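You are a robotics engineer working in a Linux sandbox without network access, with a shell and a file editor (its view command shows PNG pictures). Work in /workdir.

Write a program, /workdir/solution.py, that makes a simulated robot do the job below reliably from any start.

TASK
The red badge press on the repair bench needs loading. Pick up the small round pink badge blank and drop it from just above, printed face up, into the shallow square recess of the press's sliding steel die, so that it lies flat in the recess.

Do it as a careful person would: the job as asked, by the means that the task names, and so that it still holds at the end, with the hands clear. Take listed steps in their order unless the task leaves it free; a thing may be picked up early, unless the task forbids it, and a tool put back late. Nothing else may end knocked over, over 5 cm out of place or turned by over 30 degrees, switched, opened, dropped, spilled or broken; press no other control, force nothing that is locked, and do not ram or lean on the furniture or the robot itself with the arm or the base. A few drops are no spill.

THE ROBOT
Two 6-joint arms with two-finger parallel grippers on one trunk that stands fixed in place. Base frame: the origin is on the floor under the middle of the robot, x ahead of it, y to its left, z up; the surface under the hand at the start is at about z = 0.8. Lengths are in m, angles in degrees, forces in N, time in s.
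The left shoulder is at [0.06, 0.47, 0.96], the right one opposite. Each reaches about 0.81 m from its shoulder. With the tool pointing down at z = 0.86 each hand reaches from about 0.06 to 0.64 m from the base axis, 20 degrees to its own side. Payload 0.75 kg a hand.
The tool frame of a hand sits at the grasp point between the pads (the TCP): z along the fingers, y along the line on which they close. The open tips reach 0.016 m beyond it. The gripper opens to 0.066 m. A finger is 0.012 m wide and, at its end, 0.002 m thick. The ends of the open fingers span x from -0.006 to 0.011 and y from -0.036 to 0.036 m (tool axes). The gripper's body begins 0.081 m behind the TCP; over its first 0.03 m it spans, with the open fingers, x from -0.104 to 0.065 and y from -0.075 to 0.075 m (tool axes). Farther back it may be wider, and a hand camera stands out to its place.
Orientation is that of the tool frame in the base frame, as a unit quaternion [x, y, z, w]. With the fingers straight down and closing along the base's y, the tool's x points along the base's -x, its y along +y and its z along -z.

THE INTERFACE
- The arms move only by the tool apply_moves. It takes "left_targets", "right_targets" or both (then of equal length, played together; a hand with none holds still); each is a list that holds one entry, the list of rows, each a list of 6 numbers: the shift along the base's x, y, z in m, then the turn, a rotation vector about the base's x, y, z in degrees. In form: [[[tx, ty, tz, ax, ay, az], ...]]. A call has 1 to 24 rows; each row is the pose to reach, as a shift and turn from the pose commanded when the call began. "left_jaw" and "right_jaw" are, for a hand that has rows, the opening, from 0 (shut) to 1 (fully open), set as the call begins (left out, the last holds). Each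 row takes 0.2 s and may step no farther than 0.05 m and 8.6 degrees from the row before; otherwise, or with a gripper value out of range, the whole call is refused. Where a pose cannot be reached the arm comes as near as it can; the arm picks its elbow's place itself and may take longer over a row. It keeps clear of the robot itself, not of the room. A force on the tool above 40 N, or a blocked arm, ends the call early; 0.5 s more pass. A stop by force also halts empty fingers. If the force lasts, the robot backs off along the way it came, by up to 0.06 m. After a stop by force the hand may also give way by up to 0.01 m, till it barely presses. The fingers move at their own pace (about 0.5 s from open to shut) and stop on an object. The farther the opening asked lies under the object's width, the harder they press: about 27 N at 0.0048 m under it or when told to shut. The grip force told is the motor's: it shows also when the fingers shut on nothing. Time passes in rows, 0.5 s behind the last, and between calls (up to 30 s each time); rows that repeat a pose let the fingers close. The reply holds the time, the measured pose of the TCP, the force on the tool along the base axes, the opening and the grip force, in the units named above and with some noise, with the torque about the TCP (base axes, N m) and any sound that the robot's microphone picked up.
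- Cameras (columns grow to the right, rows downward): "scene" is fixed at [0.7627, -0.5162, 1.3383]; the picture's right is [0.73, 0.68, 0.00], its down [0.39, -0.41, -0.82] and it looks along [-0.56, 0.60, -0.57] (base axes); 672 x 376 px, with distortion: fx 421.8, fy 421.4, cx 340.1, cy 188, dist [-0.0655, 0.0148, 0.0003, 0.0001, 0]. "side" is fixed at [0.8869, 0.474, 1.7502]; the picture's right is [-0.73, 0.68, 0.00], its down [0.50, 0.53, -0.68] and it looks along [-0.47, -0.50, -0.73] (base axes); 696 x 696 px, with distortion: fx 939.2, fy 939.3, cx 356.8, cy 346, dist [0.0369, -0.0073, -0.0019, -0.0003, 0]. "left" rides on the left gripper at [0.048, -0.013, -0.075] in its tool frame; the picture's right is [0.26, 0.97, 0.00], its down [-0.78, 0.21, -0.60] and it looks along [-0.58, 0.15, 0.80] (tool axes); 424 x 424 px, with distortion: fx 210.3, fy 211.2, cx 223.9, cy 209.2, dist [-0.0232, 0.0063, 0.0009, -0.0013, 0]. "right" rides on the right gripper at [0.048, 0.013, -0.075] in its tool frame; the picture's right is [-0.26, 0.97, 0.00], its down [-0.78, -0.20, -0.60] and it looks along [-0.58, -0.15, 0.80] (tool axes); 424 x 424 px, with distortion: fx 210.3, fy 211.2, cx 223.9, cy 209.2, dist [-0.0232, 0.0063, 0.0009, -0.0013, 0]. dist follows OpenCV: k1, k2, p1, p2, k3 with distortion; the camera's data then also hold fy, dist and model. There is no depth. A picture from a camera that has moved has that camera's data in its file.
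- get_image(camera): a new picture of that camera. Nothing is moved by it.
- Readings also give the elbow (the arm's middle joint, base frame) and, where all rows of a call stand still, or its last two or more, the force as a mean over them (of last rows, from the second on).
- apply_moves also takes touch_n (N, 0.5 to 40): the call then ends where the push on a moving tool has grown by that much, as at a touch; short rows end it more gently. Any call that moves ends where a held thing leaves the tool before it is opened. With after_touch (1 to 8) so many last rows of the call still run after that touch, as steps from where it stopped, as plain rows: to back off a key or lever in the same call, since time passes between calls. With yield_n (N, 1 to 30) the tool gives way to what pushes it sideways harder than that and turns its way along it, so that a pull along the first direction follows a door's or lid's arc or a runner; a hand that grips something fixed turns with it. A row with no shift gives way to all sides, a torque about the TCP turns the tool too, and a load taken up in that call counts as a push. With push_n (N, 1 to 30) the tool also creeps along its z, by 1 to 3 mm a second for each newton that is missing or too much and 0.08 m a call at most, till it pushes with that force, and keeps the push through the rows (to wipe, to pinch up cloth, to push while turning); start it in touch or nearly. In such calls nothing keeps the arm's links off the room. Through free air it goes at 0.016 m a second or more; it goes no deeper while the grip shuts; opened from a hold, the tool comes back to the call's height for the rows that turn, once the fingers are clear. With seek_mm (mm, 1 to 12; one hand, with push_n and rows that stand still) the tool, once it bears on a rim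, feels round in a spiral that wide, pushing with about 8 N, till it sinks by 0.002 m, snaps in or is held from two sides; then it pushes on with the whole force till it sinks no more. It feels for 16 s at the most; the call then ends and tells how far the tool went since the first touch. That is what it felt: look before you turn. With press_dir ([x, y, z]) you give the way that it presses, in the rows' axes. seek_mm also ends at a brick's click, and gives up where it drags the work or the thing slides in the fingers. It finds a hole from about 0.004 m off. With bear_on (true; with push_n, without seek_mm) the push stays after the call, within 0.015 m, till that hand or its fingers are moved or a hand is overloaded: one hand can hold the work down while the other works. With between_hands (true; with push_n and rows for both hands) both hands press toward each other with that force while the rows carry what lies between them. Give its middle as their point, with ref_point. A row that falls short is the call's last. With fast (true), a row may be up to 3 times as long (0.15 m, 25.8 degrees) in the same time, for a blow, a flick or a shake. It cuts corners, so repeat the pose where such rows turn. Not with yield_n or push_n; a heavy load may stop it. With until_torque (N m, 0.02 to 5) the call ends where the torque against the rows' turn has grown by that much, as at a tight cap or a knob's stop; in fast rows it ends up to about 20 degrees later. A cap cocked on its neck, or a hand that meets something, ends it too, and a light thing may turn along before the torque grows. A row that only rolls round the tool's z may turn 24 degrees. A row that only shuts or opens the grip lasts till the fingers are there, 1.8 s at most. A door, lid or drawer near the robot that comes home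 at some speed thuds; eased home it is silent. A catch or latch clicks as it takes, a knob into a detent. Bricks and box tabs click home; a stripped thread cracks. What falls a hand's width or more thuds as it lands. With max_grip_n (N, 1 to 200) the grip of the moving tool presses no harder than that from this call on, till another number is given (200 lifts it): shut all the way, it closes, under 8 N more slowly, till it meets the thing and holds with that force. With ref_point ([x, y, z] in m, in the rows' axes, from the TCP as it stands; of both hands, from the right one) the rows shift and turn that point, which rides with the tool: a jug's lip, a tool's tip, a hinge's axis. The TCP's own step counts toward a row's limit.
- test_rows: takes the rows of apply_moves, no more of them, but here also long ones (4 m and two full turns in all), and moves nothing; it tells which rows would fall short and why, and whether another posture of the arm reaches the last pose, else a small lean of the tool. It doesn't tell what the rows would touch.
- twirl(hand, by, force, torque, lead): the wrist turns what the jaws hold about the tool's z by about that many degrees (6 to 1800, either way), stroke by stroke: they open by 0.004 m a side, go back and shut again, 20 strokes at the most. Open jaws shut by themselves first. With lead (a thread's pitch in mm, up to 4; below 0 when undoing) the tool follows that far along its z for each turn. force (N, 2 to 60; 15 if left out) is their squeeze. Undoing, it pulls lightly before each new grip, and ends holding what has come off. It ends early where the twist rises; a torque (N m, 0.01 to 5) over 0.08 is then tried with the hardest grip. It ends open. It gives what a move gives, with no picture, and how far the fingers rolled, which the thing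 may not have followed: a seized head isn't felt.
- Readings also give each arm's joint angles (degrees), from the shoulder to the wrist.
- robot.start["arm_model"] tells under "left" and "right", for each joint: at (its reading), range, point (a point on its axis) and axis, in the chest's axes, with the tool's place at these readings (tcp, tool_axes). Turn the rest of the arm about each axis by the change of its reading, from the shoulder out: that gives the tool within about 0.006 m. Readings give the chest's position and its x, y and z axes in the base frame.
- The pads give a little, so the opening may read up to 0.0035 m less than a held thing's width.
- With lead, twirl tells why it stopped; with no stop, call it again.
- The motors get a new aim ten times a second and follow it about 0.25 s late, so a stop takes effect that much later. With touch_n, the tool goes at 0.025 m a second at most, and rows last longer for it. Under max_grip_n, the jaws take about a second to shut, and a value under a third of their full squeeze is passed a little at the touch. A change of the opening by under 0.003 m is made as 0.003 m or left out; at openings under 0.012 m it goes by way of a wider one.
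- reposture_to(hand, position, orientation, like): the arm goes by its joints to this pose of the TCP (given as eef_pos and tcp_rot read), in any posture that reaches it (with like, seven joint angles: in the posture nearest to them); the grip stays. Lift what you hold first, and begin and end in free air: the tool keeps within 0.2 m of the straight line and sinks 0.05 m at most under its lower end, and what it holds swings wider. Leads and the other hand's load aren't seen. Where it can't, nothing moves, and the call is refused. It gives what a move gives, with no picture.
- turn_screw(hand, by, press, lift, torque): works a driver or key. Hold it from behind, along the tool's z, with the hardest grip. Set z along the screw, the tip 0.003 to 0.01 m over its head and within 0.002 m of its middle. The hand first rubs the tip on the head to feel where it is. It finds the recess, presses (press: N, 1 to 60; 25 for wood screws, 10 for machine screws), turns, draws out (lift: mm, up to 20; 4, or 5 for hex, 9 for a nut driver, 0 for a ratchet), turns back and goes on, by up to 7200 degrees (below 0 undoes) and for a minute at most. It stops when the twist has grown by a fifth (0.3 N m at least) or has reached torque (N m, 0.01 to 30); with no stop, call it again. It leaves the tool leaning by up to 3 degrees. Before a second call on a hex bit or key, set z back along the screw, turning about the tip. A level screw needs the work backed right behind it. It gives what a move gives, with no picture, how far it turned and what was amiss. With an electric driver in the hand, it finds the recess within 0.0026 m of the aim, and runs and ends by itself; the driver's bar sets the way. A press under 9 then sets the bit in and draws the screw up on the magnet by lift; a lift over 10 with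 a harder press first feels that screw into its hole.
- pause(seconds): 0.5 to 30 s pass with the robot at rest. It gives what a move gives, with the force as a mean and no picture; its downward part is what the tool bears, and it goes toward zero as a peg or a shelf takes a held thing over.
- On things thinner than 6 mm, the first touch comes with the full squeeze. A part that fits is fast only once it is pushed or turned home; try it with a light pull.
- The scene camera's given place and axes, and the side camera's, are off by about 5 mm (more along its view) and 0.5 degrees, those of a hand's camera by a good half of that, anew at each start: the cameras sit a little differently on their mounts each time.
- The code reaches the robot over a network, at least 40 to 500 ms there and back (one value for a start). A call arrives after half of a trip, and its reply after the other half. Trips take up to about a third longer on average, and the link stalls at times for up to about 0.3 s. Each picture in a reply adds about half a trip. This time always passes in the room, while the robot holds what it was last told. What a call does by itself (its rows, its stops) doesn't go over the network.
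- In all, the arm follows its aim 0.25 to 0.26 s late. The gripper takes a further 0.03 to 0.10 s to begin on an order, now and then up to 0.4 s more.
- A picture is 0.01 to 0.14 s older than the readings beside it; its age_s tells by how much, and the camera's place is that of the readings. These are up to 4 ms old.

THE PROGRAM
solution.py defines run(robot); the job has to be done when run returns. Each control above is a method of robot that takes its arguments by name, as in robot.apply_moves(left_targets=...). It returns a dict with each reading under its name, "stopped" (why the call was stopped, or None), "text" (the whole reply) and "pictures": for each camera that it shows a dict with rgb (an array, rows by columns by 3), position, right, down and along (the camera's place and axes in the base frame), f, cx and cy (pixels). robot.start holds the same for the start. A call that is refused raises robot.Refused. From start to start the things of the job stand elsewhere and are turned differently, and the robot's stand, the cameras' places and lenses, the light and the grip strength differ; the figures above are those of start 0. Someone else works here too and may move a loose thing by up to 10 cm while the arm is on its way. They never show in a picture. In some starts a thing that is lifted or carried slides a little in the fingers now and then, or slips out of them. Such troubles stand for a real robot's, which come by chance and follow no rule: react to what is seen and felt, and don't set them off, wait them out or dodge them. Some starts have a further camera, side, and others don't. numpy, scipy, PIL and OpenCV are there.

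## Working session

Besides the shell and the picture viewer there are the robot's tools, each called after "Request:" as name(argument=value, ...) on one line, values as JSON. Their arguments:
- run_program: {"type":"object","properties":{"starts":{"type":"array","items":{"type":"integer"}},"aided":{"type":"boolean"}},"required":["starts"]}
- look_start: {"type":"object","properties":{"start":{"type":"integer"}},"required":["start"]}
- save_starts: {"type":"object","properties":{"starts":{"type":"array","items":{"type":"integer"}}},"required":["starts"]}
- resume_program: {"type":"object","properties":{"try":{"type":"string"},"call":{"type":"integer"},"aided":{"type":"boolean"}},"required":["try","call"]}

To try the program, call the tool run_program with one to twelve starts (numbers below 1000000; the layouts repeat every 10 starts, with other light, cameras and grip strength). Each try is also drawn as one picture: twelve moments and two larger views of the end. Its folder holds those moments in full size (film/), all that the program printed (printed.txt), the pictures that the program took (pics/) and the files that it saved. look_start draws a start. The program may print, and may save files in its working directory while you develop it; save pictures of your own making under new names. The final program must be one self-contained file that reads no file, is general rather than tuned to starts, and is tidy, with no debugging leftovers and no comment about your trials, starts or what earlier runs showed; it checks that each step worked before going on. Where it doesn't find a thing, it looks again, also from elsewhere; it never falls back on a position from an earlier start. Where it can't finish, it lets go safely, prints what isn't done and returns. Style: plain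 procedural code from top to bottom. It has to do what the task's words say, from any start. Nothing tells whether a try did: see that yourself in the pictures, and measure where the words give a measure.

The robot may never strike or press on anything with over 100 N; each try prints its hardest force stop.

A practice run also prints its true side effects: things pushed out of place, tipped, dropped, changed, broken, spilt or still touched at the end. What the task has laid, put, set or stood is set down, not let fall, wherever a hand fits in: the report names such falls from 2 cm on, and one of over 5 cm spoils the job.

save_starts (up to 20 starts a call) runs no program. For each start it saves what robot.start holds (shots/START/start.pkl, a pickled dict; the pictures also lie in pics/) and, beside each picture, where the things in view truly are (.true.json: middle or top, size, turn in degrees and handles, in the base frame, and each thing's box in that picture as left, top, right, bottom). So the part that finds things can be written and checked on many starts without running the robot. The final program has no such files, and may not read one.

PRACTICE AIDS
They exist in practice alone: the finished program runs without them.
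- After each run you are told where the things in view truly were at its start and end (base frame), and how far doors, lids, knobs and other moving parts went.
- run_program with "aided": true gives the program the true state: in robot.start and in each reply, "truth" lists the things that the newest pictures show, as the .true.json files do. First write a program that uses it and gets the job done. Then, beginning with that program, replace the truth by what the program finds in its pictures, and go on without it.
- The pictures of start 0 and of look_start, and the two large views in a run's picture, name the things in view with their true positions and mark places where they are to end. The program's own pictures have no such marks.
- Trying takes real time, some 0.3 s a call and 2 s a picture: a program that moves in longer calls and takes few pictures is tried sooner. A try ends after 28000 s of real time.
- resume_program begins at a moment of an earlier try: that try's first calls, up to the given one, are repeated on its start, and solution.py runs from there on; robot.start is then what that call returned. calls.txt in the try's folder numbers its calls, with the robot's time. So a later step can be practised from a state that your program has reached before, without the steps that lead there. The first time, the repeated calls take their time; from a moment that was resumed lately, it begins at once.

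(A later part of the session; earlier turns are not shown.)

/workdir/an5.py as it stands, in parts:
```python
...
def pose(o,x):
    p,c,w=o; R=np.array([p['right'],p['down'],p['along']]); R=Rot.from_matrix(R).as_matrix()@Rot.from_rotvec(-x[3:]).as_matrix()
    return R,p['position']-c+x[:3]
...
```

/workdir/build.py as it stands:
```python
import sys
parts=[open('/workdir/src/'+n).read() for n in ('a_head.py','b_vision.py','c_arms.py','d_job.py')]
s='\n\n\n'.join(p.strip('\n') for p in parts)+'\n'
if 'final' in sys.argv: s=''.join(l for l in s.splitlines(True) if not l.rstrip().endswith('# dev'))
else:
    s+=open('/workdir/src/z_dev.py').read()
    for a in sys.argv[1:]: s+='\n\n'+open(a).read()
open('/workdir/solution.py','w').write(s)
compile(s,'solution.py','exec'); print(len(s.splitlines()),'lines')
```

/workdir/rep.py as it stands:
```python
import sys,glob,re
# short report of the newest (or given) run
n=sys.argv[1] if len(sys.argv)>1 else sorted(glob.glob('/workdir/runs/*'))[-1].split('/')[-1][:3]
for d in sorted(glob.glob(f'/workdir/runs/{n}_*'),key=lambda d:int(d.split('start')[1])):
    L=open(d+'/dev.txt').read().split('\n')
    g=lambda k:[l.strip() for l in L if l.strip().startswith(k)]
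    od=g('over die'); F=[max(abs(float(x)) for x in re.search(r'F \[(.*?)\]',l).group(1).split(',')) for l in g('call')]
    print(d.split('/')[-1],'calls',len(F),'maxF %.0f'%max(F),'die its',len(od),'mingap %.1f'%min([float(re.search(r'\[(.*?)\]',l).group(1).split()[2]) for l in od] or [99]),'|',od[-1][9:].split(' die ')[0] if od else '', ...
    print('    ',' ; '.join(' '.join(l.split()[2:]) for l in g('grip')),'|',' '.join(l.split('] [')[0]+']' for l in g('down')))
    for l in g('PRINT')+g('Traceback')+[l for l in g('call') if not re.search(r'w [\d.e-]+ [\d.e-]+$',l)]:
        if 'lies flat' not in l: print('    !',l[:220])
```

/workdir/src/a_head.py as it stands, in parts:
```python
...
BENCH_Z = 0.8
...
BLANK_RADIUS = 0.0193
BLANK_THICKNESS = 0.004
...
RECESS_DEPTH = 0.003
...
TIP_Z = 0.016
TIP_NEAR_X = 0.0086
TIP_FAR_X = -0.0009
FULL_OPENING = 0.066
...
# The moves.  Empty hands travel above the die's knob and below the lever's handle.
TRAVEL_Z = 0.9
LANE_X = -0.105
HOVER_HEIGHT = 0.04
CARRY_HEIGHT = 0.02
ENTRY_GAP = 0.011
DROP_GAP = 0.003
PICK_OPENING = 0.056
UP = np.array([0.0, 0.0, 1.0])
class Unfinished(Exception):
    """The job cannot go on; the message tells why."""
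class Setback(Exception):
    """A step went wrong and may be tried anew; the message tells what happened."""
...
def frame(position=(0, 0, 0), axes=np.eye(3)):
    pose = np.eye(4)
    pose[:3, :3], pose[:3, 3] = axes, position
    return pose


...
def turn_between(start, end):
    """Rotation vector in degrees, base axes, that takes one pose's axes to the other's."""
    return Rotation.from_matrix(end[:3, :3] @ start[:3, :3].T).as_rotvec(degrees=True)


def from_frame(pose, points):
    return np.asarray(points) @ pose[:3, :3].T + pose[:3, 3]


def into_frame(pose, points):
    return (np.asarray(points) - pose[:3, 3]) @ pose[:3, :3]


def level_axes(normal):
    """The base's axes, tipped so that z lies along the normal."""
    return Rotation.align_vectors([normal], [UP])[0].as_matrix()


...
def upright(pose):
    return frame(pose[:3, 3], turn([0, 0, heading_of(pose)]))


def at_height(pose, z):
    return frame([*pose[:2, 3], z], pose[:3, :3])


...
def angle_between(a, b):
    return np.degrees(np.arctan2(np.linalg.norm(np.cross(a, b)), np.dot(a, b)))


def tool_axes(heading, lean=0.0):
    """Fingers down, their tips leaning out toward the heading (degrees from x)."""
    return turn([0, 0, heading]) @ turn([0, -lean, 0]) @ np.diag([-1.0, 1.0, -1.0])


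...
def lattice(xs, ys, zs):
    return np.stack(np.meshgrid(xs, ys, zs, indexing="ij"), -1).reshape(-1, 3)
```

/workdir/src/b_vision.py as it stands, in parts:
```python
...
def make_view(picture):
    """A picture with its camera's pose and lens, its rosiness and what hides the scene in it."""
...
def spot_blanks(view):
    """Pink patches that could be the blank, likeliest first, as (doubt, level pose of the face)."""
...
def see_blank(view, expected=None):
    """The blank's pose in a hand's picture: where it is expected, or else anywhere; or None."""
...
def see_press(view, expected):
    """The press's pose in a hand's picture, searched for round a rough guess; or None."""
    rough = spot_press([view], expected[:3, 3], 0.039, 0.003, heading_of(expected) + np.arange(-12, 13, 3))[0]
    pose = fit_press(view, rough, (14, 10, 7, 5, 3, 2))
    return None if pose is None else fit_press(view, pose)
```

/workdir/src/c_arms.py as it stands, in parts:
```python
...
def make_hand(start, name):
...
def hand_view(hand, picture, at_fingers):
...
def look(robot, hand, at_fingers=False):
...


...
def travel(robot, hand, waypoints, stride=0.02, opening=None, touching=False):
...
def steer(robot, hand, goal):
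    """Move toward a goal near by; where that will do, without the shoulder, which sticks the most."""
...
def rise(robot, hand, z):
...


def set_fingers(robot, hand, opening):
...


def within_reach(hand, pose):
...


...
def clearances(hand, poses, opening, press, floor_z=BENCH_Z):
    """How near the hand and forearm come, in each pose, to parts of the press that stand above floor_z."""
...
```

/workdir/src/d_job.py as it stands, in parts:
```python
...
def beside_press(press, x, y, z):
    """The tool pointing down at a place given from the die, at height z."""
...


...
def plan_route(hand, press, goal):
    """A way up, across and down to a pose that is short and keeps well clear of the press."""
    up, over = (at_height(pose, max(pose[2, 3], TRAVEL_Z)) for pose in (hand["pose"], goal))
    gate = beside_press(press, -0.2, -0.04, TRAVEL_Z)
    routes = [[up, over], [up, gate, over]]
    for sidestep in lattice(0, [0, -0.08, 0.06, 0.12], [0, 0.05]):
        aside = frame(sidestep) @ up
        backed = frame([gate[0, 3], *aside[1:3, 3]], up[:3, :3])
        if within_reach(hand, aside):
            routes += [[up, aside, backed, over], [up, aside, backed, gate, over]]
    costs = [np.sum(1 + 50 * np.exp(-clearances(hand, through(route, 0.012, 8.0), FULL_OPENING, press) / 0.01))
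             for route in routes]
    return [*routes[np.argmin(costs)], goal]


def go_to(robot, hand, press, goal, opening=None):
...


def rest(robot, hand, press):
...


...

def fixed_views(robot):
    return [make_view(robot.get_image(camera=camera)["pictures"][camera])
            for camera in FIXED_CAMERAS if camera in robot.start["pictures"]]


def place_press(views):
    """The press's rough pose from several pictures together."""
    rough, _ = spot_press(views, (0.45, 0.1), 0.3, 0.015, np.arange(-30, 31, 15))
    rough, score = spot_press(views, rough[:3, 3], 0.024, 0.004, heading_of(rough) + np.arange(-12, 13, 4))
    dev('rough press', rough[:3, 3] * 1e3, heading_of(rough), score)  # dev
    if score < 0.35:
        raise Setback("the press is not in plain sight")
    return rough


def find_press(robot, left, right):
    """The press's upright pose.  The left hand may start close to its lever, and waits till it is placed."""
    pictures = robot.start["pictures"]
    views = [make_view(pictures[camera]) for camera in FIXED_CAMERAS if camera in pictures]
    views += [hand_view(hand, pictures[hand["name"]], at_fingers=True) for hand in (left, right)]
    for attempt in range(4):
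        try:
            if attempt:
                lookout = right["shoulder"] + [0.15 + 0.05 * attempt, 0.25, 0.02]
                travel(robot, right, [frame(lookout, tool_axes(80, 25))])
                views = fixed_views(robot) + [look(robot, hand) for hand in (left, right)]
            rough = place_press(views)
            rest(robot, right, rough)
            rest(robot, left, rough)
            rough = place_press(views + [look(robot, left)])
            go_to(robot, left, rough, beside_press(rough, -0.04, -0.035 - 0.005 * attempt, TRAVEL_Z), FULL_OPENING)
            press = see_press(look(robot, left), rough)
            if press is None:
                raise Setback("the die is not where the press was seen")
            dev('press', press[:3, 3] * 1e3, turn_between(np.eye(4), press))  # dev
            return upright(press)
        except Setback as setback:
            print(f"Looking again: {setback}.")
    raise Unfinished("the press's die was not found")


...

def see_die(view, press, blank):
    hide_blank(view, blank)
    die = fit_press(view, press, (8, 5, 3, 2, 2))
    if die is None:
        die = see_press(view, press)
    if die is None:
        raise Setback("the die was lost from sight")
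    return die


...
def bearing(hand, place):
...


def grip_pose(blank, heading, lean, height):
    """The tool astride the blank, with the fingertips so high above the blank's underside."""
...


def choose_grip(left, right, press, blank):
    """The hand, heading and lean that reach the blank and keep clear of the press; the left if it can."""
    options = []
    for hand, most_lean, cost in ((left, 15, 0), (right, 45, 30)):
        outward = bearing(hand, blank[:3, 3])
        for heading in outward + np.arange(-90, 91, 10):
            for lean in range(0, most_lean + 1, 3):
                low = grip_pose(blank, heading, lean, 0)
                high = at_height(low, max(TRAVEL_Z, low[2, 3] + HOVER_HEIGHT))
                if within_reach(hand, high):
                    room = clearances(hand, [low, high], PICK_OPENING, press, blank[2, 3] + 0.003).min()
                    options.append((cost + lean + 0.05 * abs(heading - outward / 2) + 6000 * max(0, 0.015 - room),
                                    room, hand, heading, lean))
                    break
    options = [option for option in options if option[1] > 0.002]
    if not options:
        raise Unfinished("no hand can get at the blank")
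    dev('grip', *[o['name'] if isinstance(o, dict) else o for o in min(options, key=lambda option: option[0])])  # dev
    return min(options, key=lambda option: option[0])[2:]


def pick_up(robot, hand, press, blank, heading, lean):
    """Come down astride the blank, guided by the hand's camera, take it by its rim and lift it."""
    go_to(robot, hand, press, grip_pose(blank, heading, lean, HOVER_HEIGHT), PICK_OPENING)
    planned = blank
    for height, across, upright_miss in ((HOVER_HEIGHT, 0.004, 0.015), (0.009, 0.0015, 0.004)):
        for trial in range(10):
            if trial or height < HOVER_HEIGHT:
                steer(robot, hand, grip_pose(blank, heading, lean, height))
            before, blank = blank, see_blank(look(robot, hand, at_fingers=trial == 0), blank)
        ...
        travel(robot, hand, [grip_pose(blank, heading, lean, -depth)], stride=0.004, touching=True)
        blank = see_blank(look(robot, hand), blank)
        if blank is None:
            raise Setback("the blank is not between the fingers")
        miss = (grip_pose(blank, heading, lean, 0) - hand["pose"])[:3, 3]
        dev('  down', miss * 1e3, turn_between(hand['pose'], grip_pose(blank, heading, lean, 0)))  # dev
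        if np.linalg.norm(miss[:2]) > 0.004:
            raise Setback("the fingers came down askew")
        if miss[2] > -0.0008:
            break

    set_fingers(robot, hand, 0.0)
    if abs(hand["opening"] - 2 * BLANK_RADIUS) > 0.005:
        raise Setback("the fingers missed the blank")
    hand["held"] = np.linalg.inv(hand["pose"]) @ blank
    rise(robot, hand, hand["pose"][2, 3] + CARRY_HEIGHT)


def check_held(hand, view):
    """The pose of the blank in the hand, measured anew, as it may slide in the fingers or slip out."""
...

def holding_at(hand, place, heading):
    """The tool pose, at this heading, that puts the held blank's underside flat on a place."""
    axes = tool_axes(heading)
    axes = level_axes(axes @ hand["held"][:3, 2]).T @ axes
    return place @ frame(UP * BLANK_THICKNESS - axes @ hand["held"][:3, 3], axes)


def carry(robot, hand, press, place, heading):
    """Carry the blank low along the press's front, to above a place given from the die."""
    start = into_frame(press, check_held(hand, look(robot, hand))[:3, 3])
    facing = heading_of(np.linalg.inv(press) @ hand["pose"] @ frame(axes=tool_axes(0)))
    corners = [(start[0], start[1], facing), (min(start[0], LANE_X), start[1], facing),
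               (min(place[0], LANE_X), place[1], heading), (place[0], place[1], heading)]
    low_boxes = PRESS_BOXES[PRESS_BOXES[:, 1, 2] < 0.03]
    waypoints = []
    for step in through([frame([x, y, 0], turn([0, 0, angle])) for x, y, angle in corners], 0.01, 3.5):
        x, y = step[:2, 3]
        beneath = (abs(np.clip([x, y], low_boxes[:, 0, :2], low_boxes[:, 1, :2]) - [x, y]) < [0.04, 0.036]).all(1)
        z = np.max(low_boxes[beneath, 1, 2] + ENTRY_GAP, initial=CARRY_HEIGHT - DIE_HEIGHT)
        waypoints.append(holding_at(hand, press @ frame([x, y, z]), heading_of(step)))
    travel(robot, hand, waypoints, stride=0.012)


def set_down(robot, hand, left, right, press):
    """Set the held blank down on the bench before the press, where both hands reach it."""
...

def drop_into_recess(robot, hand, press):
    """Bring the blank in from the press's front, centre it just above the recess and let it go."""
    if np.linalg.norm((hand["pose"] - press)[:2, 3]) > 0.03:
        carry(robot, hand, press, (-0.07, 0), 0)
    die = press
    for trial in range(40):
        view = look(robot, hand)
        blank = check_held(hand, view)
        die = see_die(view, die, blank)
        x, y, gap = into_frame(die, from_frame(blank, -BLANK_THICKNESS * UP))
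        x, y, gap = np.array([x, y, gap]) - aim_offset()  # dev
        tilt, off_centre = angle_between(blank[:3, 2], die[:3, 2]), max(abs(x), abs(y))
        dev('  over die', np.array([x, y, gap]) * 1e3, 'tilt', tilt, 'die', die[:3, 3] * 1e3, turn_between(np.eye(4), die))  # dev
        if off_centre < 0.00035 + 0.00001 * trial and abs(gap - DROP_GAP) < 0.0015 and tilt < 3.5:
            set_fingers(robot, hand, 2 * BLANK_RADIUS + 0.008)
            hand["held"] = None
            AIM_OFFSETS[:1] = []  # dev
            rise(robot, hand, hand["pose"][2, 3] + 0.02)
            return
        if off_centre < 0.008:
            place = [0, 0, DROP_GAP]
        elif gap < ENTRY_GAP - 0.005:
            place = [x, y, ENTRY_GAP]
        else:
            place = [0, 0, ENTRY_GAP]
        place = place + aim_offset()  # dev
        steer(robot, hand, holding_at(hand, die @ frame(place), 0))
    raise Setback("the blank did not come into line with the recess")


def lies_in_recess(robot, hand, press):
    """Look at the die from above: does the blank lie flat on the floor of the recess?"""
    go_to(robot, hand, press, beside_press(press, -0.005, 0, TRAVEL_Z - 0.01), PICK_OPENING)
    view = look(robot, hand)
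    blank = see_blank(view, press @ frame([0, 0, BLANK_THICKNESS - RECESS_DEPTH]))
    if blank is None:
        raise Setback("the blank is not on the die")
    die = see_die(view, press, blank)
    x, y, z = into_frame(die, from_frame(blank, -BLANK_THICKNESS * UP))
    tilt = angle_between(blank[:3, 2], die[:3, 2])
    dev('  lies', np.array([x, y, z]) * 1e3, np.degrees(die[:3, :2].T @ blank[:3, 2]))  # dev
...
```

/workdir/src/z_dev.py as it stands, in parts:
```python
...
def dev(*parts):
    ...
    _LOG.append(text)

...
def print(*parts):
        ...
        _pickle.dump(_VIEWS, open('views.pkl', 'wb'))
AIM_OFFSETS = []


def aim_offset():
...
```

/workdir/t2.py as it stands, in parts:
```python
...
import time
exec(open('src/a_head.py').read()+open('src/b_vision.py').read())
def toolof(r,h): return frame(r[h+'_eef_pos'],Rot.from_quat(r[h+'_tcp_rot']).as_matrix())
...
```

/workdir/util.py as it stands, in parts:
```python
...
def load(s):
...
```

```bash
cd /workdir && sed -i 's/for x,y,z in (.*/for x,y,z in ((-0.055,-0.03,0.9),(-0.06,-0.04,0.9),(-0.06,-0.02,0.89),(-0.07,-0.02,0.9),(-0.08,0,0.9),(-0.015,0,0.88),(-0.02,-0.005,0.88),(-0.03,0,0.88),(-0.04,0,0.885)):/' t9.py && python t9.py; python - <<'EOF'
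import pickle,cv2,numpy as np
from util import *
V=pickle.load(open('runs/016_start33/views.pkl','rb'))
print(len(V))
EOF
grep -nE "VIEW|lies|blank \[|down|held|PRINT|call" runs/016_start33/dev.txt | sed -n '/lies/,$p' | cut -c1-140 | head -44
```

```text
(0.41, 0.11)  |  30  30 |  35  35 |  36  35 |  35  35 |  37  29 |  26  12 |  27  17 |  30  12 |  30  12
(0.46, 0.11)  |  37  37 |  43  43 |  43  35 |  41  39 |  41  29 |  33  12 |  38  17 |  39  12 |  37  12
(0.41, 0.16)  |  28  28 |  34  34 |  34  34 |  35  35 |  37  29 |  21  12 |  22  17 |  26  12 |  27  12
(0.46, 0.06)  |  42  42 |  48  48 |  47  35 |  43  39 |  42  29 |  34  12 |  39  17 |  42  12 |  43  12
[0.153  0.3484 1.2215 0.03  ] [0.1551, 0.3462, 1.2228]
31
93:  lies [ 4.98 -0.33 -1.16] [-4.77  0.11]
96:   call 46 t 69.8 F [-9.5, 12.5, -0.4] w 0.056 0  
97:   call 47 t 72.4 F [-2.4, 4.1, -2.8] w 0.056 0  
99:VIEW 21 left call 48 [[0.415, 0.11, 0.841]]
100:  blank [416.19 107.79 843.09] [-6.15 -0.75] miss [0.07 0.33 0.34] [ 0.33 -0.91  0.06]
101:   call 49 t 74.5 F [-0.7, 0.5, -2.4] w 0.056 0.1  
103:VIEW 22 left call 50 [[0.415, 0.11, 0.841]]
104:  blank [415.13 107.19 842.99] [-6.09 -0.65] miss [-0.74 -0.13 -1.67] [-0.03 -0.22  0.37]
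105:   call 51 t 76.7 F [4.7, -6.4, 7.4] w 0.0563 0.6  
107:VIEW 23 left call 52 [[0.415, 0.11, 0.841]]
108:  down [ 0.09 -0.19 -3.33] [ 0.27 -0.13  0.38]
109:   call 53 t 78.4 F [-4.2, 4.6, 4.9] w 0.0563 0.2  
111:VIEW 24 left call 54 [[0.415, 0.11, 0.841]]
112:  down [ 0.1  -0.2  -3.42] [0.38 0.12 0.23]
113:   call 55 t 80.3 F [-10.6, 10.7, 3.7] w 0.056 0  
115:VIEW 25 left call 56 [[0.415, 0.11, 0.841]]
116:  down [-0.99  1.03 -3.7 ] [0.53 0.38 0.15]
117:   call 57 t 82.2 F [-3.4, 3.7, 5.3] w 0.0367 29  
118:   call 58 t 84.2 F [5.1, -5.9, -2.3] w 0.0367 29  
120:VIEW 26 left call 59 [[0.417, 0.108, 0.858]]
121:  held [ 4.36  0.02 14.81] [-0.73  0.11] w 0.0367
123:   call 60 t 89.4 F [-1.0, 2.0, -3.3] w 0.0367 28.9  
125:VIEW 27 left call 61 [[0.409, 0.113, 0.852]]
126:  held [ 4.37  0.02 14.77] [-0.78  0.16] w 0.0367
128:   call 62 t 91.1 F [1.0, 0.0, 0.6] w 0 22.4 stopped in row 4 (left hand): the held thing left the tool; the commanded pose is now the m
129:PRINT Trying again: the left arm stopped: stopped in row 4 (left hand): the held thing left the tool; the commanded pose is now the meas
130:VIEW 28 left call 63 [[0.409, 0.11, 0.839]]
131:PRINT Trying again: the blank is no longer in the hand.
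132:   call 64 t 93.4 F [-1.1, -1.1, -3.4] w 0 22.9  
134:   call 65 t 95.2 F [0.3, -1.2, -2.6] w 0.056 0.1  
135:VIEW 29 left call 66 [[0.409, 0.11, 0.839]]
137:   call 67 t 97.3 F [0.8, -2.0, -1.7] w 0.056 0  
139:VIEW 30 left call 68 [[0.409, 0.11, 0.839]]
140:  lies [-0.67 -0.36 -2.98] [-0.23 -0.07]
141:PRINT The blank lies flat in the die's recess, printed face up.
143:   call 69 t 102.7 F [1.1, 0.4, 2.4] w 0.056 0.1  
```

```bash
cd /workdir && python - <<'EOF'
p='src/a_head.py'; s=open(p).read()
s=s.replace("TRAVEL_Z = 0.9\n","CLEAR_Z = 0.88\nTRAVEL_Z = 0.9\n").replace("LANE_X = -0.105\n","LANE_X = -0.105\nENTRY_X = -0.062\n")
open(p,'w').write(s)

p='src/d_job.py'; s=open(p).read()
s=s.replace('''at_height(pose, max(pose[2, 3], TRAVEL_Z)) for pose in (hand["pose"], goal))''','''at_height(pose, max(pose[2, 3], CLEAR_Z)) for pose in (hand["pose"], goal))''')
s=s.replace('''backed = frame([gate[0, 3], *aside[1:3, 3]], up[:3, :3])''','''backed = frame([gate[0, 3], aside[1, 3], max(aside[2, 3], TRAVEL_Z)], up[:3, :3])''')

old=s[s.index('def fixed_views'):s.index('def place_press')]
new='''def fixed_views(robot):
    return [make_view(robot.get_image(camera=camera)["pictures"][camera])
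            for camera in FIXED_CAMERAS if camera in robot.start["pictures"]]


def all_views(robot, left, right):
    return fixed_views(robot) + [look(robot, left), look(robot, right)]


'''
s=s.replace(old,new)
old=s[s.index('def find_press'):s.index('def see_die')]
new='''def find_press(robot, left, right, views):
    """The press's upright pose.  The left hand, which may be close to the lever, waits for a rough one."""
    for attempt in range(4):
        try:
            if attempt:
                lookout = right["shoulder"] + [0.15 + 0.05 * attempt, 0.25, 0.02]
                travel(robot, right, [frame(lookout, tool_axes(80, 25))])
                views = all_views(robot, left, right)
            rough = place_press(views)
            rest(robot, right, rough)
            rest(robot, left, rough)
            rough = place_press(views + [look(robot, left)])
            go_to(robot, left, rough, beside_press(rough, -0.06 - 0.01 * attempt, -0.025, TRAVEL_Z), FULL_OPENING)
            press = see_press(look(robot, left), rough)
            if press is None:
                raise Setback("the die is not where the press was seen")
            dev('press', press[:3, 3] * 1e3, turn_between(np.eye(4), press))  # dev
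            return upright(press)
        except Setback as setback:
            print(f"Looking again: {setback}.")
    raise Unfinished("the press's die was not found")


def find_blank(robot, left, right, press, last_hand, tried):
    """The blank's pose: from the hand last used, from the fixed cameras, or from the hands at other places."""
    rise(robot, last_hand, CLEAR_Z)
    if last_hand["opening"] < PICK_OPENING - 0.015:
        set_fingers(robot, last_hand, PICK_OPENING)
    blank = see_blank(look(robot, last_hand))
    if blank is not None:
        return blank

    rest(robot, last_hand, press)
    spots = [spot for view in fixed_views(robot) for spot in spot_blanks(view) if not tried_at(spot[1], tried)]
    spots = spots * (not NO_FIXED)  # dev
    doubt, blank = min(spots, key=lambda spot: spot[0], default=(np.inf, None))
    dev('spots', [(round(d, 2), (p[:3, 3] * 1e3).round()) for d, p in spots[:3]])  # dev
    if doubt < 0.45:
        return blank

    for hand, x, y, z in ((left, -0.14, 0.0, 0.9), (left, -0.08, -0.08, 0.9), (left, -0.03, 0.0, CLEAR_Z),
                          (right, -0.14, -0.2, 0.94), (right, -0.12, -0.32, 0.94), (right, 0.02, -0.3, 0.94),
                          (right, 0.0, -0.19, 0.92)):
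        rest(robot, right if hand is left else left, press)
        go_to(robot, hand, press, beside_press(press, x, y, z), FULL_OPENING)
        blank = see_blank(look(robot, hand))
        if blank is not None:
            return blank
    raise Unfinished("no blank was found with its printed face up")


def tried_at(blank, tried):
    """The headings of the grips that failed at this place."""
    return [heading for place, heading in tried if np.linalg.norm((place - blank)[:2, 3]) < 0.012]


'''
s=s.replace(old,new)

old=s[s.index('def choose_grip'):s.index('def pick_up')]
new='''def choose_grip(left, right, press, blank, tried):
    """The hand, heading and lean that reach the blank and keep clear of the press; the left if it can.

    A blank that doesn't lie on the bench is taken across its slope.
    """
    propped = angle_between(blank[:3, 2], UP) > 10 or blank[2, 3] > BENCH_Z + 0.02
    options = []
    for hand, most_lean, handicap in ((left, 15, 0), (right, 45, 30)):
        outward = bearing(hand, blank[:3, 3])
        for heading in outward + np.arange(-90, 91, 10):
            for lean in range(0, most_lean + 1, 3):
                low, high = (grip_pose(blank, heading, lean, height) for height in (0, HOVER_HEIGHT))
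                high = at_height(high, max(high[2, 3], TRAVEL_Z))
                if within_reach(hand, high):
                    room = clearances(hand, [low, high], PICK_OPENING, press, blank[2, 3] + 0.003).min()
                    cost = (handicap + lean + 0.05 * abs(heading - outward / 2) + 6000 * max(0, 0.015 - room)
                            + 1500 * propped * abs(low[2, 1])
                            + 15 * sum(abs(heading - failed) < 25 for failed in tried_at(blank, tried)))
                    if room > 0.002:
                        options.append((cost, hand, heading, lean))
                        break
    if not options:
        raise Unfinished("no hand can get at the blank")
    dev('grip', *[o['name'] if isinstance(o, dict) else o for o in min(options, key=lambda option: option[0])], into_frame(press, blank[:3, 3]) * 1e3, np.degrees(blank[:2, 2]))  # dev
    return min(options, key=lambda option: option[0])[1:]


'''
s=s.replace(old,new)
s=s.replace('''        if miss[2] > -0.0008:
            break

''','''        if miss[2] > -0.0008:
            break
    if miss[2] < -0.003:
        raise Setback("something keeps the fingers from getting down beside the blank")

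''')

old=s[s.index('def drop_into_recess'):]
new='''def drop_into_recess(robot, hand, press):
    """Bring the blank in from the press's front, centre it just above the recess and let it go."""
    carry(robot, hand, press, (ENTRY_X, 0), 0)
    die = press
    for trial in range(40):
        view = look(robot, hand)
        blank = check_held(hand, view)
        die = see_die(view, die, blank)
        x, y, gap = into_frame(die, from_frame(blank, -underside(hand) * UP))
        x, y, gap = np.array([x, y, gap]) - aim_offset()  # dev
        tilt, off_centre = angle_between(blank[:3, 2], die[:3, 2]), max(abs(x), abs(y))
        dev('  over die', np.array([x, y, gap]) * 1e3, 'tilt', tilt, 'die', die[:3, 3] * 1e3, turn_between(np.eye(4), die))  # dev
        if off_centre < 0.00035 + 0.00001 * trial and abs(gap - DROP_GAP) < 0.0015 and tilt < 3.5 or AIM_OFFSETS and off_centre < 0.001 and abs(gap - DROP_GAP) < 0.003:  # dev
            set_fingers(robot, hand, 2 * BLANK_RADIUS + 0.008); hand["held"] = None; dev('RELEASED', aim_offset() * 1e3); AIM_OFFSETS[:1] = []; return  # dev
        if off_centre < 0.00035 + 0.00001 * trial and abs(gap - DROP_GAP) < 0.0015 and tilt < 3.5:
            set_fingers(robot, hand, 2 * BLANK_RADIUS + 0.008)
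            hand["held"] = None
            return
        if off_centre < 0.008:
            place = [0, 0, DROP_GAP]
        elif gap < ENTRY_GAP - 0.005:
            place = [x, y, ENTRY_GAP]
        else:
            place = [0, 0, ENTRY_GAP]
        place = place + aim_offset()  # dev
        steer(robot, hand, holding_at(hand, die @ frame(place), 0))
    raise Setback("the blank did not come into line with the recess")


def place_on_die(robot, hand, press, blank):
    """The pose, given from the die, of a blank that is on it: both are seen in one picture from above."""
    lookout = beside_press(press, -0.01, 0, CLEAR_Z)
    if np.linalg.norm((hand["pose"] - lookout)[:3, 3]) > 0.02 or np.linalg.norm(turn_between(hand["pose"], lookout)) > 20:
        go_to(robot, hand, press, lookout, PICK_OPENING)
    view = look(robot, hand)
    blank = see_blank(view, blank)
    if blank is None:
        raise Setback("the blank is not on the die")
    return np.linalg.inv(see_die(view, press, blank)) @ blank


def lies_in_recess(placed):
    x, y, z = from_frame(placed, -BLANK_THICKNESS * UP)
    dev('  lies', np.array([x, y, z]) * 1e3, np.degrees(placed[:2, 2]))  # dev
    return max(abs(x), abs(y)) < 0.002 and z < 0.001 - RECESS_DEPTH and angle_between(placed[:3, 2], UP) < 2.2


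def load_press(robot, left, right, press):
    """Take whichever step the blank's whereabouts call for, until it lies in the recess."""
    hand, tried, setbacks = left, [], 0
    for _ in range(24):
        try:
            if right["held"] is not None:
                set_down(robot, right, left, right, press)
            elif left["held"] is not None:
                drop_into_recess(robot, left, press)
            else:
                blank = find_blank(robot, left, right, press, hand, tried)
                if np.linalg.norm((blank - press)[:2, 3]) < 0.02:
                    rest(robot, right, press)
                    hand = left
                    placed = place_on_die(robot, left, press, blank)
                    if lies_in_recess(placed):
                        return
                    blank = press @ placed
                hand, heading, lean = choose_grip(left, right, press, blank, tried)
                rest(robot, right if hand is left else left, press)
                tried.append((blank, heading))
                pick_up(robot, hand, press, blank, heading, lean)
                tried.pop()
        except Setback as setback:
            print(f"Trying again: {setback}.")
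            setbacks += 1
            if setbacks > 7:
                break
    raise Unfinished("too many steps went wrong")


def withdraw(robot, hand, left, right, press):
    """Set down what the hand still holds and take it clear of the press."""
    for _ in range(3):
        try:
            if hand["held"] is not None:
                set_down(robot, hand, left, right, press)
            rest(robot, hand, press)
            return
        except (Setback, robot.Refused) as setback:
            print(f"Withdrawing again: {setback}.")
    print(f"Not done: the {hand['name']} hand is not clear of the work.")


def run(robot):
    left, right = make_hand(robot.start, "left"), make_hand(robot.start, "right")
    pictures = robot.start["pictures"]
    views = [make_view(pictures[camera]) for camera in FIXED_CAMERAS if camera in pictures]
    views += [hand_view(hand, pictures[hand["name"]], at_fingers=True) for hand in (left, right)]
    for attempt in range(3):
        press, trouble = None, None
        try:
            press = find_press(robot, left, right, all_views(robot, left, right) if attempt else views)
            load_press(robot, left, right, press)
        except (Unfinished, Setback, robot.Refused) as reason:
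            trouble = reason
            dev('TROUBLE', reason)  # dev
        if press is not None:
            withdraw(robot, right, left, right, press)
            withdraw(robot, left, left, right, press)
        if trouble is None:
            print("The blank lies flat in the die's recess, printed face up.")
            return
    print(f"Not done: the blank is not in the die's recess, as {trouble}.")
'''
s=s.replace(old,new)
old=s[s.index('def holding_at'):s.index('def carry')]
new='''def underside(hand):
    """How far below the held blank's face the lowest thing is: its own underside or a fingertip."""
    tips = into_frame(hand["held"], lattice([TIP_FAR_X, TIP_NEAR_X], [-BLANK_RADIUS, BLANK_RADIUS], TIP_Z))
    return max(BLANK_THICKNESS, -tips[:, 2].min())


def holding_at(hand, place, heading):
    """The tool pose, at this heading, that puts the held blank's underside flat on a place."""
    axes = tool_axes(heading)
    axes = level_axes(axes @ hand["held"][:3, 2]).T @ axes
    return place @ frame(UP * underside(hand) - axes @ hand["held"][:3, 3], axes)


'''
s=s.replace(old,new)
open(p,'w').write(s)
p='src/z_dev.py'; s=open(p).read()
s=s.replace("AIM_OFFSETS = []","AIM_OFFSETS = []\nNO_FIXED = False")
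open(p,'w').write(s)
p='rep.py'; s=open(p).read()
s=s.replace("' ; '.join(' '.join(l.split()[2:]) for l in g('grip'))","' ; '.join(' '.join(l.split()[2:5]) for l in g('grip')),'| room',[round(float(l.split()[-1])) for l in g('go_to')]")
s=s.replace("g('PRINT')+","g('PRINT')+g('TROUBLE')+")
open(p,'w').write(s)
EOF
python build.py
```

```text
1054 lines
```

Request:
run_program(starts=[27,71,65,93,67,98], aided=true)

```text
start 27: the program ran to its end; ended at 83 s after 46 calls; force stops 0; side effects: none; picture: runs/020_start27/film.png
truly, at the start (base frame, m): badge blank middle [0.394, 0.029, 0.802], turned 73.0 degrees; badge press die cup top [0.41, 0.16, 0.837], turned 0.0 degrees; badge press lever middle [0.41, 0.239, 1.139], turned to -0.0 degrees (shut 0.0, open 55.0); badge press ram middle [0.41, 0.275, 0.9], slid to 0.0 (shut 0.0, open 0.029); badge press middle [0.41, 0.24, 0.895], turned 0.0 degrees; solder reel middle [0.56, 0.28, 0.813], turned -90.0 degrees; badge press die middle [0.41, 0.155, 0.829], slid to 0.0 (shut 0.0, open 0.115); battery tester bay spring middle [0.545, 0.004, 0.827], slid to -0.0 (shut 0.0, open 0.003); pedal board middle [0.58, 0.42, 0.81], turned -95.0 degrees; battery tester test button middle [0.57, -0.034, 0.829], slid to -0.0 (shut 0.0, open 0.002); flat batteries tray middle [0.56, 0.145, 0.808], turned -90.0 degrees; brass tip cleaner middle [0.67, 0.26, 0.815], turned -90.0 degrees; battery tester middle [0.585, -0.015, 0.816], turned -90.0 degrees; yellow patch cable middle [0.601, -0.21, 0.804]; preamp board middle [0.7, 0.42, 0.81], turned -86.0 degrees; soldering iron middle [0.792, 0.27, 0.902], turned -90.0 degrees
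truly, at the end (base frame, m): badge blank middle [0.411, 0.159, 0.839], turned 125.0 degrees; badge press die cup top [0.41, 0.16, 0.837], turned 0.0 degrees; badge press ram middle [0.41, 0.275, 0.9], slid to 0.0 (shut 0.0, open 0.029); badge press middle [0.41, 0.24, 0.895], turned 0.0 degrees; badge press die middle [0.41, 0.155, 0.829], slid to 0.0 (shut 0.0, open 0.115); badge press lever middle [0.41, 0.239, 1.139], turned to -0.0 degrees (shut 0.0, open 55.0); solder reel middle [0.56, 0.28, 0.813], turned -90.0 degrees; grey patch cable middle [0.601, -0.36, 0.804]; flat batteries tray middle [0.56, 0.145, 0.808], turned -90.0 degrees; yellow patch cable middle [0.601, -0.21, 0.804]; pedal board middle [0.58, 0.42, 0.81], turned -95.0 degrees; cassette middle [0.57, -0.56, 0.804], turned -98.0 degrees; battery tester bay spring middle [0.545, 0.004, 0.827], slid to -0.0 (shut 0.0, open 0.003); battery tester test button middle [0.57, -0.034, 0.829], slid to -0.0 (shut 0.0, open 0.002)
truly, parts that move: badge press lever turns from 0 (shut) to 55 (open) degrees: -0 at the start, -0 to -0 on the way, -0 at the end; badge press ram slides from 0 (shut) to 29 (open) mm: 0 at the start, 0 to 0 on the way, 0 at the end; badge press die slides from 0 (shut) to 115 (open) mm: 0 at the start, 0 to 0 on the way, 0 at the end; battery tester bay spring slides from 0 (shut) to 3 (open) mm: -0 at the start, -0 to -0 on the way, -0 at the end; battery tester test button slides from 0 (shut) to 2 (open) mm: -0 at the start, -0 to -0 on the way, -0 at the end
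The blank lies flat in the die's recess, printed face up.

start 71: the program ran to its end; ended at 89 s after 54 calls; force stops 0; side effects: none; picture: runs/020_start71/film.png
truly, at the start (base frame, m): badge blank middle [0.352, -0.094, 0.802], turned -146.0 degrees; badge press die cup top [0.41, 0.11, 0.837], turned 0.0 degrees; badge press ram middle [0.41, 0.225, 0.9], slid to 0.0 (shut 0.0, open 0.029); badge press lever middle [0.41, 0.189, 1.139], turned to -0.0 degrees (shut 0.0, open 55.0); badge press middle [0.41, 0.19, 0.895], turned 0.0 degrees; solder reel middle [0.56, 0.23, 0.813], turned -90.0 degrees; pedal board middle [0.58, 0.37, 0.81], turned -95.0 degrees; badge press die middle [0.41, 0.105, 0.829], slid to 0.0 (shut 0.0, open 0.115); battery tester bay spring middle [0.545, -0.046, 0.827], slid to -0.0 (shut 0.0, open 0.003); brass tip cleaner middle [0.67, 0.21, 0.815], turned -90.0 degrees; flat batteries tray middle [0.56, 0.095, 0.808], turned -90.0 degrees; battery tester test button middle [0.57, -0.084, 0.829], slid to -0.0 (shut 0.0, open 0.002); battery tester middle [0.585, -0.065, 0.816], turned -90.0 degrees; preamp board middle [0.7, 0.37, 0.81], turned -86.0 degrees; soldering iron middle [0.792, 0.22, 0.902], turned -90.0 degrees; weak valves tray middle [0.56, 0.53, 0.808], turned -90.0 degrees
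truly, at the end (base frame, m): badge blank middle [0.41, 0.11, 0.839], turned -111.0 degrees; badge press die cup top [0.41, 0.11, 0.837], turned 0.0 degrees; badge press ram middle [0.41, 0.225, 0.9], slid to 0.0 (shut 0.0, open 0.029); badge press middle [0.41, 0.19, 0.895], turned 0.0 degrees; badge press die middle [0.41, 0.105, 0.829], slid to 0.0 (shut 0.0, open 0.115); badge press lever middle [0.41, 0.189, 1.139], turned to -0.0 degrees (shut 0.0, open 55.0); solder reel middle [0.56, 0.23, 0.813], turned -90.0 degrees; yellow patch cable middle [0.601, -0.26, 0.804]; grey patch cable middle [0.601, -0.41, 0.804]; flat batteries tray middle [0.56, 0.095, 0.808], turned -90.0 degrees; pedal board middle [0.58, 0.37, 0.81], turned -95.0 degrees; battery tester test button middle [0.57, -0.084, 0.829], slid to -0.0 (shut 0.0, open 0.002); battery tester bay spring middle [0.545, -0.046, 0.827], slid to -0.0 (shut 0.0, open 0.003); battery tester middle [0.585, -0.065, 0.816], turned -90.0 degrees
truly, parts that move: badge press ram slides from 0 (shut) to 29 (open) mm: 0 at the start, 0 to 0 on the way, 0 at the end; badge press lever turns from 0 (shut) to 55 (open) degrees: -0 at the start, -0 to -0 on the way, -0 at the end; badge press die slides from 0 (shut) to 115 (open) mm: 0 at the start, 0 to 0 on the way, 0 at the end; battery tester bay spring slides from 0 (shut) to 3 (open) mm: -0 at the start, -0 to -0 on the way, -0 at the end; battery tester test button slides from 0 (shut) to 2 (open) mm: -0 at the start, -0 to -0 on the way, -0 at the end
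Looking again: the press is not in plain sight.
Trying again: the blank is not where it was seen.
The blank lies flat in the die's recess, printed face up.

start 65: the program ran to its end; ended at 130 s after 73 calls; force stops 0; side effects: none; picture: runs/020_start65/film.png
truly, at the start (base frame, m): badge blank middle [0.307, -0.093, 0.802], turned 93.0 degrees; badge press die cup top [0.41, 0.11, 0.837], turned 0.0 degrees; badge press lever middle [0.41, 0.189, 1.139], turned to -0.0 degrees (shut 0.0, open 55.0); badge press ram middle [0.41, 0.225, 0.9], slid to 0.0 (shut 0.0, open 0.029); badge press middle [0.41, 0.19, 0.895], turned 0.0 degrees; solder reel middle [0.56, 0.23, 0.813], turned -90.0 degrees; badge press die middle [0.41, 0.105, 0.829], slid to 0.0 (shut 0.0, open 0.115); pedal board middle [0.58, 0.37, 0.81], turned -95.0 degrees; flat batteries tray middle [0.56, 0.095, 0.808], turned -90.0 degrees; battery tester bay spring middle [0.545, -0.046, 0.827], slid to -0.0 (shut 0.0, open 0.003); brass tip cleaner middle [0.67, 0.21, 0.815], turned -90.0 degrees; battery tester test button middle [0.57, -0.084, 0.829], slid to -0.0 (shut 0.0, open 0.002); battery tester middle [0.585, -0.065, 0.816], turned -90.0 degrees; soldering iron middle [0.792, 0.22, 0.902], turned -90.0 degrees; preamp board middle [0.7, 0.37, 0.81], turned -86.0 degrees; battery middle [0.69, 0.101, 0.811], turned -90.0 degrees
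truly, at the end (base frame, m): badge blank middle [0.41, 0.11, 0.839], turned 163.0 degrees; badge press die cup top [0.41, 0.11, 0.837], turned 0.0 degrees; badge press ram middle [0.41, 0.225, 0.9], slid to 0.0 (shut 0.0, open 0.029); badge press middle [0.41, 0.19, 0.895], turned 0.0 degrees; badge press die middle [0.41, 0.105, 0.829], slid to 0.0 (shut 0.0, open 0.115); badge press lever middle [0.41, 0.189, 1.139], turned to -0.0 degrees (shut 0.0, open 55.0); solder reel middle [0.56, 0.23, 0.813], turned -90.0 degrees; yellow patch cable middle [0.601, -0.26, 0.804]; grey patch cable middle [0.601, -0.41, 0.804]; flat batteries tray middle [0.56, 0.095, 0.808], turned -90.0 degrees; battery tester test button middle [0.57, -0.084, 0.829], slid to -0.0 (shut 0.0, open 0.002); pedal board middle [0.58, 0.37, 0.81], turned -95.0 degrees; battery tester middle [0.585, -0.065, 0.816], turned -90.0 degrees
truly, parts that move: badge press lever turns from 0 (shut) to 55 (open) degrees: -0 at the start, -0 to -0 on the way, -0 at the end; badge press ram slides from 0 (shut) to 29 (open) mm: 0 at the start, 0 to 0 on the way, 0 at the end; badge press die slides from 0 (shut) to 115 (open) mm: 0 at the start, 0 to 0 on the way, 0 at the end; battery tester bay spring slides from 0 (shut) to 3 (open) mm: -0 at the start, -0 to -0 on the way, -0 at the end; battery tester test button slides from 0 (shut) to 2 (open) mm: -0 at the start, -0 to -0 on the way, -0 at the end
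Trying again: the blank is not where it was seen.
The blank lies flat in the die's recess, printed face up.

start 93: the program ran to its end; ended at 105 s after 56 calls; force stops 0; side effects: none; picture: runs/020_start93/film.png
truly, at the start (base frame, m): badge blank middle [0.419, -0.006, 0.802], turned 175.0 degrees; badge press die cup top [0.41, 0.11, 0.837], turned 0.0 degrees; badge press ram middle [0.41, 0.225, 0.9], slid to 0.0 (shut 0.0, open 0.029); badge press lever middle [0.41, 0.189, 1.139], turned to -0.0 degrees (shut 0.0, open 55.0); badge press middle [0.41, 0.19, 0.895], turned 0.0 degrees; badge press die middle [0.41, 0.105, 0.829], slid to 0.0 (shut 0.0, open 0.115); battery tester test button middle [0.57, -0.084, 0.829], slid to -0.0 (shut 0.0, open 0.002); solder reel middle [0.56, 0.23, 0.813], turned -90.0 degrees; battery tester middle [0.585, -0.065, 0.816], turned -90.0 degrees; flat batteries tray middle [0.56, 0.095, 0.808], turned -90.0 degrees; pedal board middle [0.58, 0.37, 0.81], turned -95.0 degrees; yellow patch cable middle [0.601, -0.26, 0.804]; brass tip cleaner middle [0.67, 0.21, 0.815], turned -90.0 degrees; battery middle [0.69, -0.001, 0.811], turned -90.0 degrees; battery middle [0.69, 0.033, 0.811], turned -90.0 degrees; felt bench block middle [0.715, -0.055, 0.812], turned -90.0 degrees
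truly, at the end (base frame, m): badge blank middle [0.41, 0.11, 0.839], turned -164.0 degrees; badge press die cup top [0.41, 0.11, 0.837], turned 0.0 degrees; badge press ram middle [0.41, 0.225, 0.9], slid to 0.0 (shut 0.0, open 0.029); badge press middle [0.41, 0.19, 0.895], turned 0.0 degrees; badge press die middle [0.41, 0.105, 0.829], slid to 0.0 (shut 0.0, open 0.115); badge press lever middle [0.41, 0.189, 1.139], turned to -0.0 degrees (shut 0.0, open 55.0); solder reel middle [0.56, 0.23, 0.813], turned -90.0 degrees; yellow patch cable middle [0.601, -0.26, 0.804]; grey patch cable middle [0.601, -0.41, 0.804]; flat batteries tray middle [0.56, 0.095, 0.808], turned -90.0 degrees; pedal board middle [0.58, 0.37, 0.81], turned -95.0 degrees; battery tester test button middle [0.57, -0.084, 0.829], slid to -0.0 (shut 0.0, open 0.002); battery tester bay spring middle [0.545, -0.046, 0.827], slid to -0.0 (shut 0.0, open 0.003); battery tester middle [0.585, -0.065, 0.816], turned -90.0 degrees
truly, parts that move: badge press ram slides from 0 (shut) to 29 (open) mm: 0 at the start, 0 to 0 on the way, 0 at the end; badge press lever turns from 0 (shut) to 55 (open) degrees: -0 at the start, -0 to -0 on the way, -0 at the end; badge press die slides from 0 (shut) to 115 (open) mm: 0 at the start, 0 to 0 on the way, 0 at the end; battery tester test button slides from 0 (shut) to 2 (open) mm: -0 at the start, -0 to -0 on the way, -0 at the end; battery tester bay spring slides from 0 (shut) to 3 (open) mm: -0 at the start, -0 to -0 on the way, -0 at the end
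The blank lies flat in the die's recess, printed face up.

start 67: the program ran to its end; ended at 67 s after 40 calls; force stops 0; side effects: none; picture: runs/020_start67/film.png
truly, at the start (base frame, m): badge blank middle [0.394, 0.029, 0.802], turned 73.0 degrees; badge press die cup top [0.41, 0.16, 0.837], turned 0.0 degrees; badge press lever middle [0.41, 0.239, 1.139], turned to -0.0 degrees (shut 0.0, open 55.0); badge press ram middle [0.41, 0.275, 0.9], slid to 0.0 (shut 0.0, open 0.029); badge press middle [0.41, 0.24, 0.895], turned 0.0 degrees; badge press die middle [0.41, 0.155, 0.829], slid to 0.0 (shut 0.0, open 0.115); solder reel middle [0.56, 0.28, 0.813], turned -90.0 degrees; flat batteries tray middle [0.56, 0.145, 0.808], turned -90.0 degrees; battery tester bay spring middle [0.545, 0.004, 0.827], slid to -0.0 (shut 0.0, open 0.003); pedal board middle [0.58, 0.42, 0.81], turned -95.0 degrees; battery tester test button middle [0.57, -0.034, 0.829], slid to -0.0 (shut 0.0, open 0.002); battery tester middle [0.585, -0.015, 0.816], turned -90.0 degrees; brass tip cleaner middle [0.67, 0.26, 0.815], turned -90.0 degrees; yellow patch cable middle [0.601, -0.21, 0.804]; battery middle [0.69, 0.151, 0.811], turned -90.0 degrees; battery middle [0.69, 0.117, 0.811], turned -90.0 degrees
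truly, at the end (base frame, m): badge blank middle [0.41, 0.161, 0.839], turned 81.0 degrees; badge press die cup top [0.41, 0.16, 0.837], turned 0.0 degrees; badge press ram middle [0.41, 0.275, 0.9], slid to 0.0 (shut 0.0, open 0.029); badge press middle [0.41, 0.24, 0.895], turned 0.0 degrees; badge press die middle [0.41, 0.155, 0.829], slid to 0.0 (shut 0.0, open 0.115); badge press lever middle [0.41, 0.239, 1.139], turned to -0.0 degrees (shut 0.0, open 55.0); solder reel middle [0.56, 0.28, 0.813], turned -90.0 degrees; grey patch cable middle [0.601, -0.36, 0.804]; flat batteries tray middle [0.56, 0.145, 0.808], turned -90.0 degrees; yellow patch cable middle [0.601, -0.21, 0.804]; pedal board middle [0.58, 0.42, 0.81], turned -95.0 degrees; cassette middle [0.57, -0.56, 0.804], turned -98.0 degrees; battery tester bay spring middle [0.545, 0.004, 0.827], slid to -0.0 (shut 0.0, open 0.003); battery tester test button middle [0.57, -0.034, 0.829], slid to -0.0 (shut 0.0, open 0.002)
truly, parts that move: badge press lever turns from 0 (shut) to 55 (open) degrees: -0 at the start, -0 to -0 on the way, -0 at the end; badge press ram slides from 0 (shut) to 29 (open) mm: 0 at the start, 0 to 0 on the way, 0 at the end; badge press die slides from 0 (shut) to 115 (open) mm: 0 at the start, 0 to 0 on the way, 0 at the end; battery tester bay spring slides from 0 (shut) to 3 (open) mm: -0 at the start, -0 to -0 on the way, -0 at the end; battery tester test button slides from 0 (shut) to 2 (open) mm: -0 at the start, -0 to -0 on the way, -0 at the end
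The blank lies flat in the die's recess, printed face up.

start 98: the program ran to its end; ended at 126 s after 60 calls; force stops 0; side effects: none; picture: runs/020_start98/film.png
truly, at the start (base frame, m): badge blank middle [0.407, -0.06, 0.802], turned -91.0 degrees; badge press die cup top [0.41, 0.16, 0.837], turned 0.0 degrees; badge press lever middle [0.41, 0.239, 1.139], turned to -0.0 degrees (shut 0.0, open 55.0); badge press ram middle [0.41, 0.275, 0.9], slid to 0.0 (shut 0.0, open 0.029); badge press middle [0.41, 0.24, 0.895], turned 0.0 degrees; badge press die middle [0.41, 0.155, 0.829], slid to 0.0 (shut 0.0, open 0.115); battery tester bay spring middle [0.545, 0.004, 0.827], slid to -0.0 (shut 0.0, open 0.003); battery tester test button middle [0.57, -0.034, 0.829], slid to -0.0 (shut 0.0, open 0.002); battery tester middle [0.585, -0.015, 0.816], turned -90.0 degrees; yellow patch cable middle [0.601, -0.21, 0.804]; flat batteries tray middle [0.56, 0.145, 0.808], turned -90.0 degrees; solder reel middle [0.56, 0.28, 0.813], turned -90.0 degrees; grey patch cable middle [0.601, -0.36, 0.804]; battery middle [0.69, 0.049, 0.811], turned -90.0 degrees; felt bench block middle [0.715, -0.005, 0.812], turned -90.0 degrees
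truly, at the end (base frame, m): badge blank middle [0.41, 0.161, 0.839], turned -27.0 degrees; badge press die cup top [0.41, 0.16, 0.837], turned 0.0 degrees; badge press ram middle [0.41, 0.275, 0.9], slid to 0.0 (shut 0.0, open 0.029); badge press middle [0.41, 0.24, 0.895], turned 0.0 degrees; badge press die middle [0.41, 0.155, 0.829], slid to 0.0 (shut 0.0, open 0.115); badge press lever middle [0.41, 0.239, 1.139], turned to -0.0 degrees (shut 0.0, open 55.0); solder reel middle [0.56, 0.28, 0.813], turned -90.0 degrees; grey patch cable middle [0.601, -0.36, 0.804]; yellow patch cable middle [0.601, -0.21, 0.804]; flat batteries tray middle [0.56, 0.145, 0.808], turned -90.0 degrees; pedal board middle [0.58, 0.42, 0.81], turned -95.0 degrees; cassette middle [0.57, -0.56, 0.804], turned -98.0 degrees; battery tester bay spring middle [0.545, 0.004, 0.827], slid to -0.0 (shut 0.0, open 0.003); battery tester test button middle [0.57, -0.034, 0.829], slid to -0.0 (shut 0.0, open 0.002)
truly, parts that move: badge press lever turns from 0 (shut) to 55 (open) degrees: -0 at the start, -0 to -0 on the way, -0 at the end; badge press ram slides from 0 (shut) to 29 (open) mm: 0 at the start, 0 to 0 on the way, 0 at the end; badge press die slides from 0 (shut) to 115 (open) mm: 0 at the start, 0 to 0 on the way, 0 at the end; battery tester bay spring slides from 0 (shut) to 3 (open) mm: -0 at the start, -0 to -0 on the way, -0 at the end; battery tester test button slides from 0 (shut) to 2 (open) mm: -0 at the start, -0 to -0 on the way, -0 at the end
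The blank lies flat in the die's recess, printed face up.
```

```bash
cd /workdir && python rep.py
```

```text
020_start27 calls 25 maxF 24 die its 7 mingap 3.1 | [-0.09  0.    3.14] tilt 1.565 | lies [ 0.89 -0.7  -2.93] [ 0.05 -0.03]
     left -52.31 0 | room [187, 14, 30, 35, 19, 12] | down [ 0.33 -0.47 -0.15]
020_start65 calls 41 maxF 23 die its 7 mingap 3.8 | [0.21 0.39 3.93] tilt 1.068 | lies [ 0.24  0.49 -2.69] [-0.27 -0.02]
     left -36.64 12 ; right 26.18 0 ; left -33.49 0 | room [202, 14, 30, 36, 70, 65, 134, 76, 36, 5] | down [0.23 0.32 0.27] down [ 0.67 -0.91  0.31]
    ! PRINT Trying again: the blank is not where it was seen.
020_start67 calls 22 maxF 19 die its 5 mingap 2.3 | [-0.28  0.35  2.3 ] tilt 1.161 | lies [-0.25  0.89 -2.89] [-0.46 -0.1 ]
     left -13.15 0 | room [188, -13, 30, 37, 20, 11] | down [-1.8  -0.6   0.13]
020_start71 calls 27 maxF 30 die its 5 mingap 2.9 | [0.24 0.12 2.85] tilt 1.259 | lies [ 0.26  0.1  -2.83] [-0.05  0.01]
     right 21.97 0 ; left -39.07 15 | room [277, 31, 35, 47, 90, 109, 73, 1] | down [ 0.94 -0.68  0.33]
    ! PRINT Looking again: the press is not in plain sight.
    ! PRINT Trying again: the blank is not where it was seen.
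020_start93 calls 31 maxF 19 die its 4 mingap 3.6 | [-0.08 -0.05  3.61] tilt 0.6799 | lies [-0.33  0.46 -2.88] [-0.42 -0.15]
     right 72.59 6 ; left -33.01 0 | room [154, -20, 33, 38, 25, 68, 28, 12] | down [-0.84 -1.41 -0.41] down [ 0.59 -0.87 -0.27]
020_start98 calls 34 maxF 18 die its 6 mingap 3.1 | [ 0.2  -0.08  3.31] tilt 2.309 | lies [-0.09  0.81 -3.01] [-0.3  -0.19]
     right 29.36 0 ; left -32.81 0 | room [226, -16, 32, 41, 97, 108, 59, 14] | down [0.87 0.75 0.09] down [-1.38 -0.78  0.01]
```

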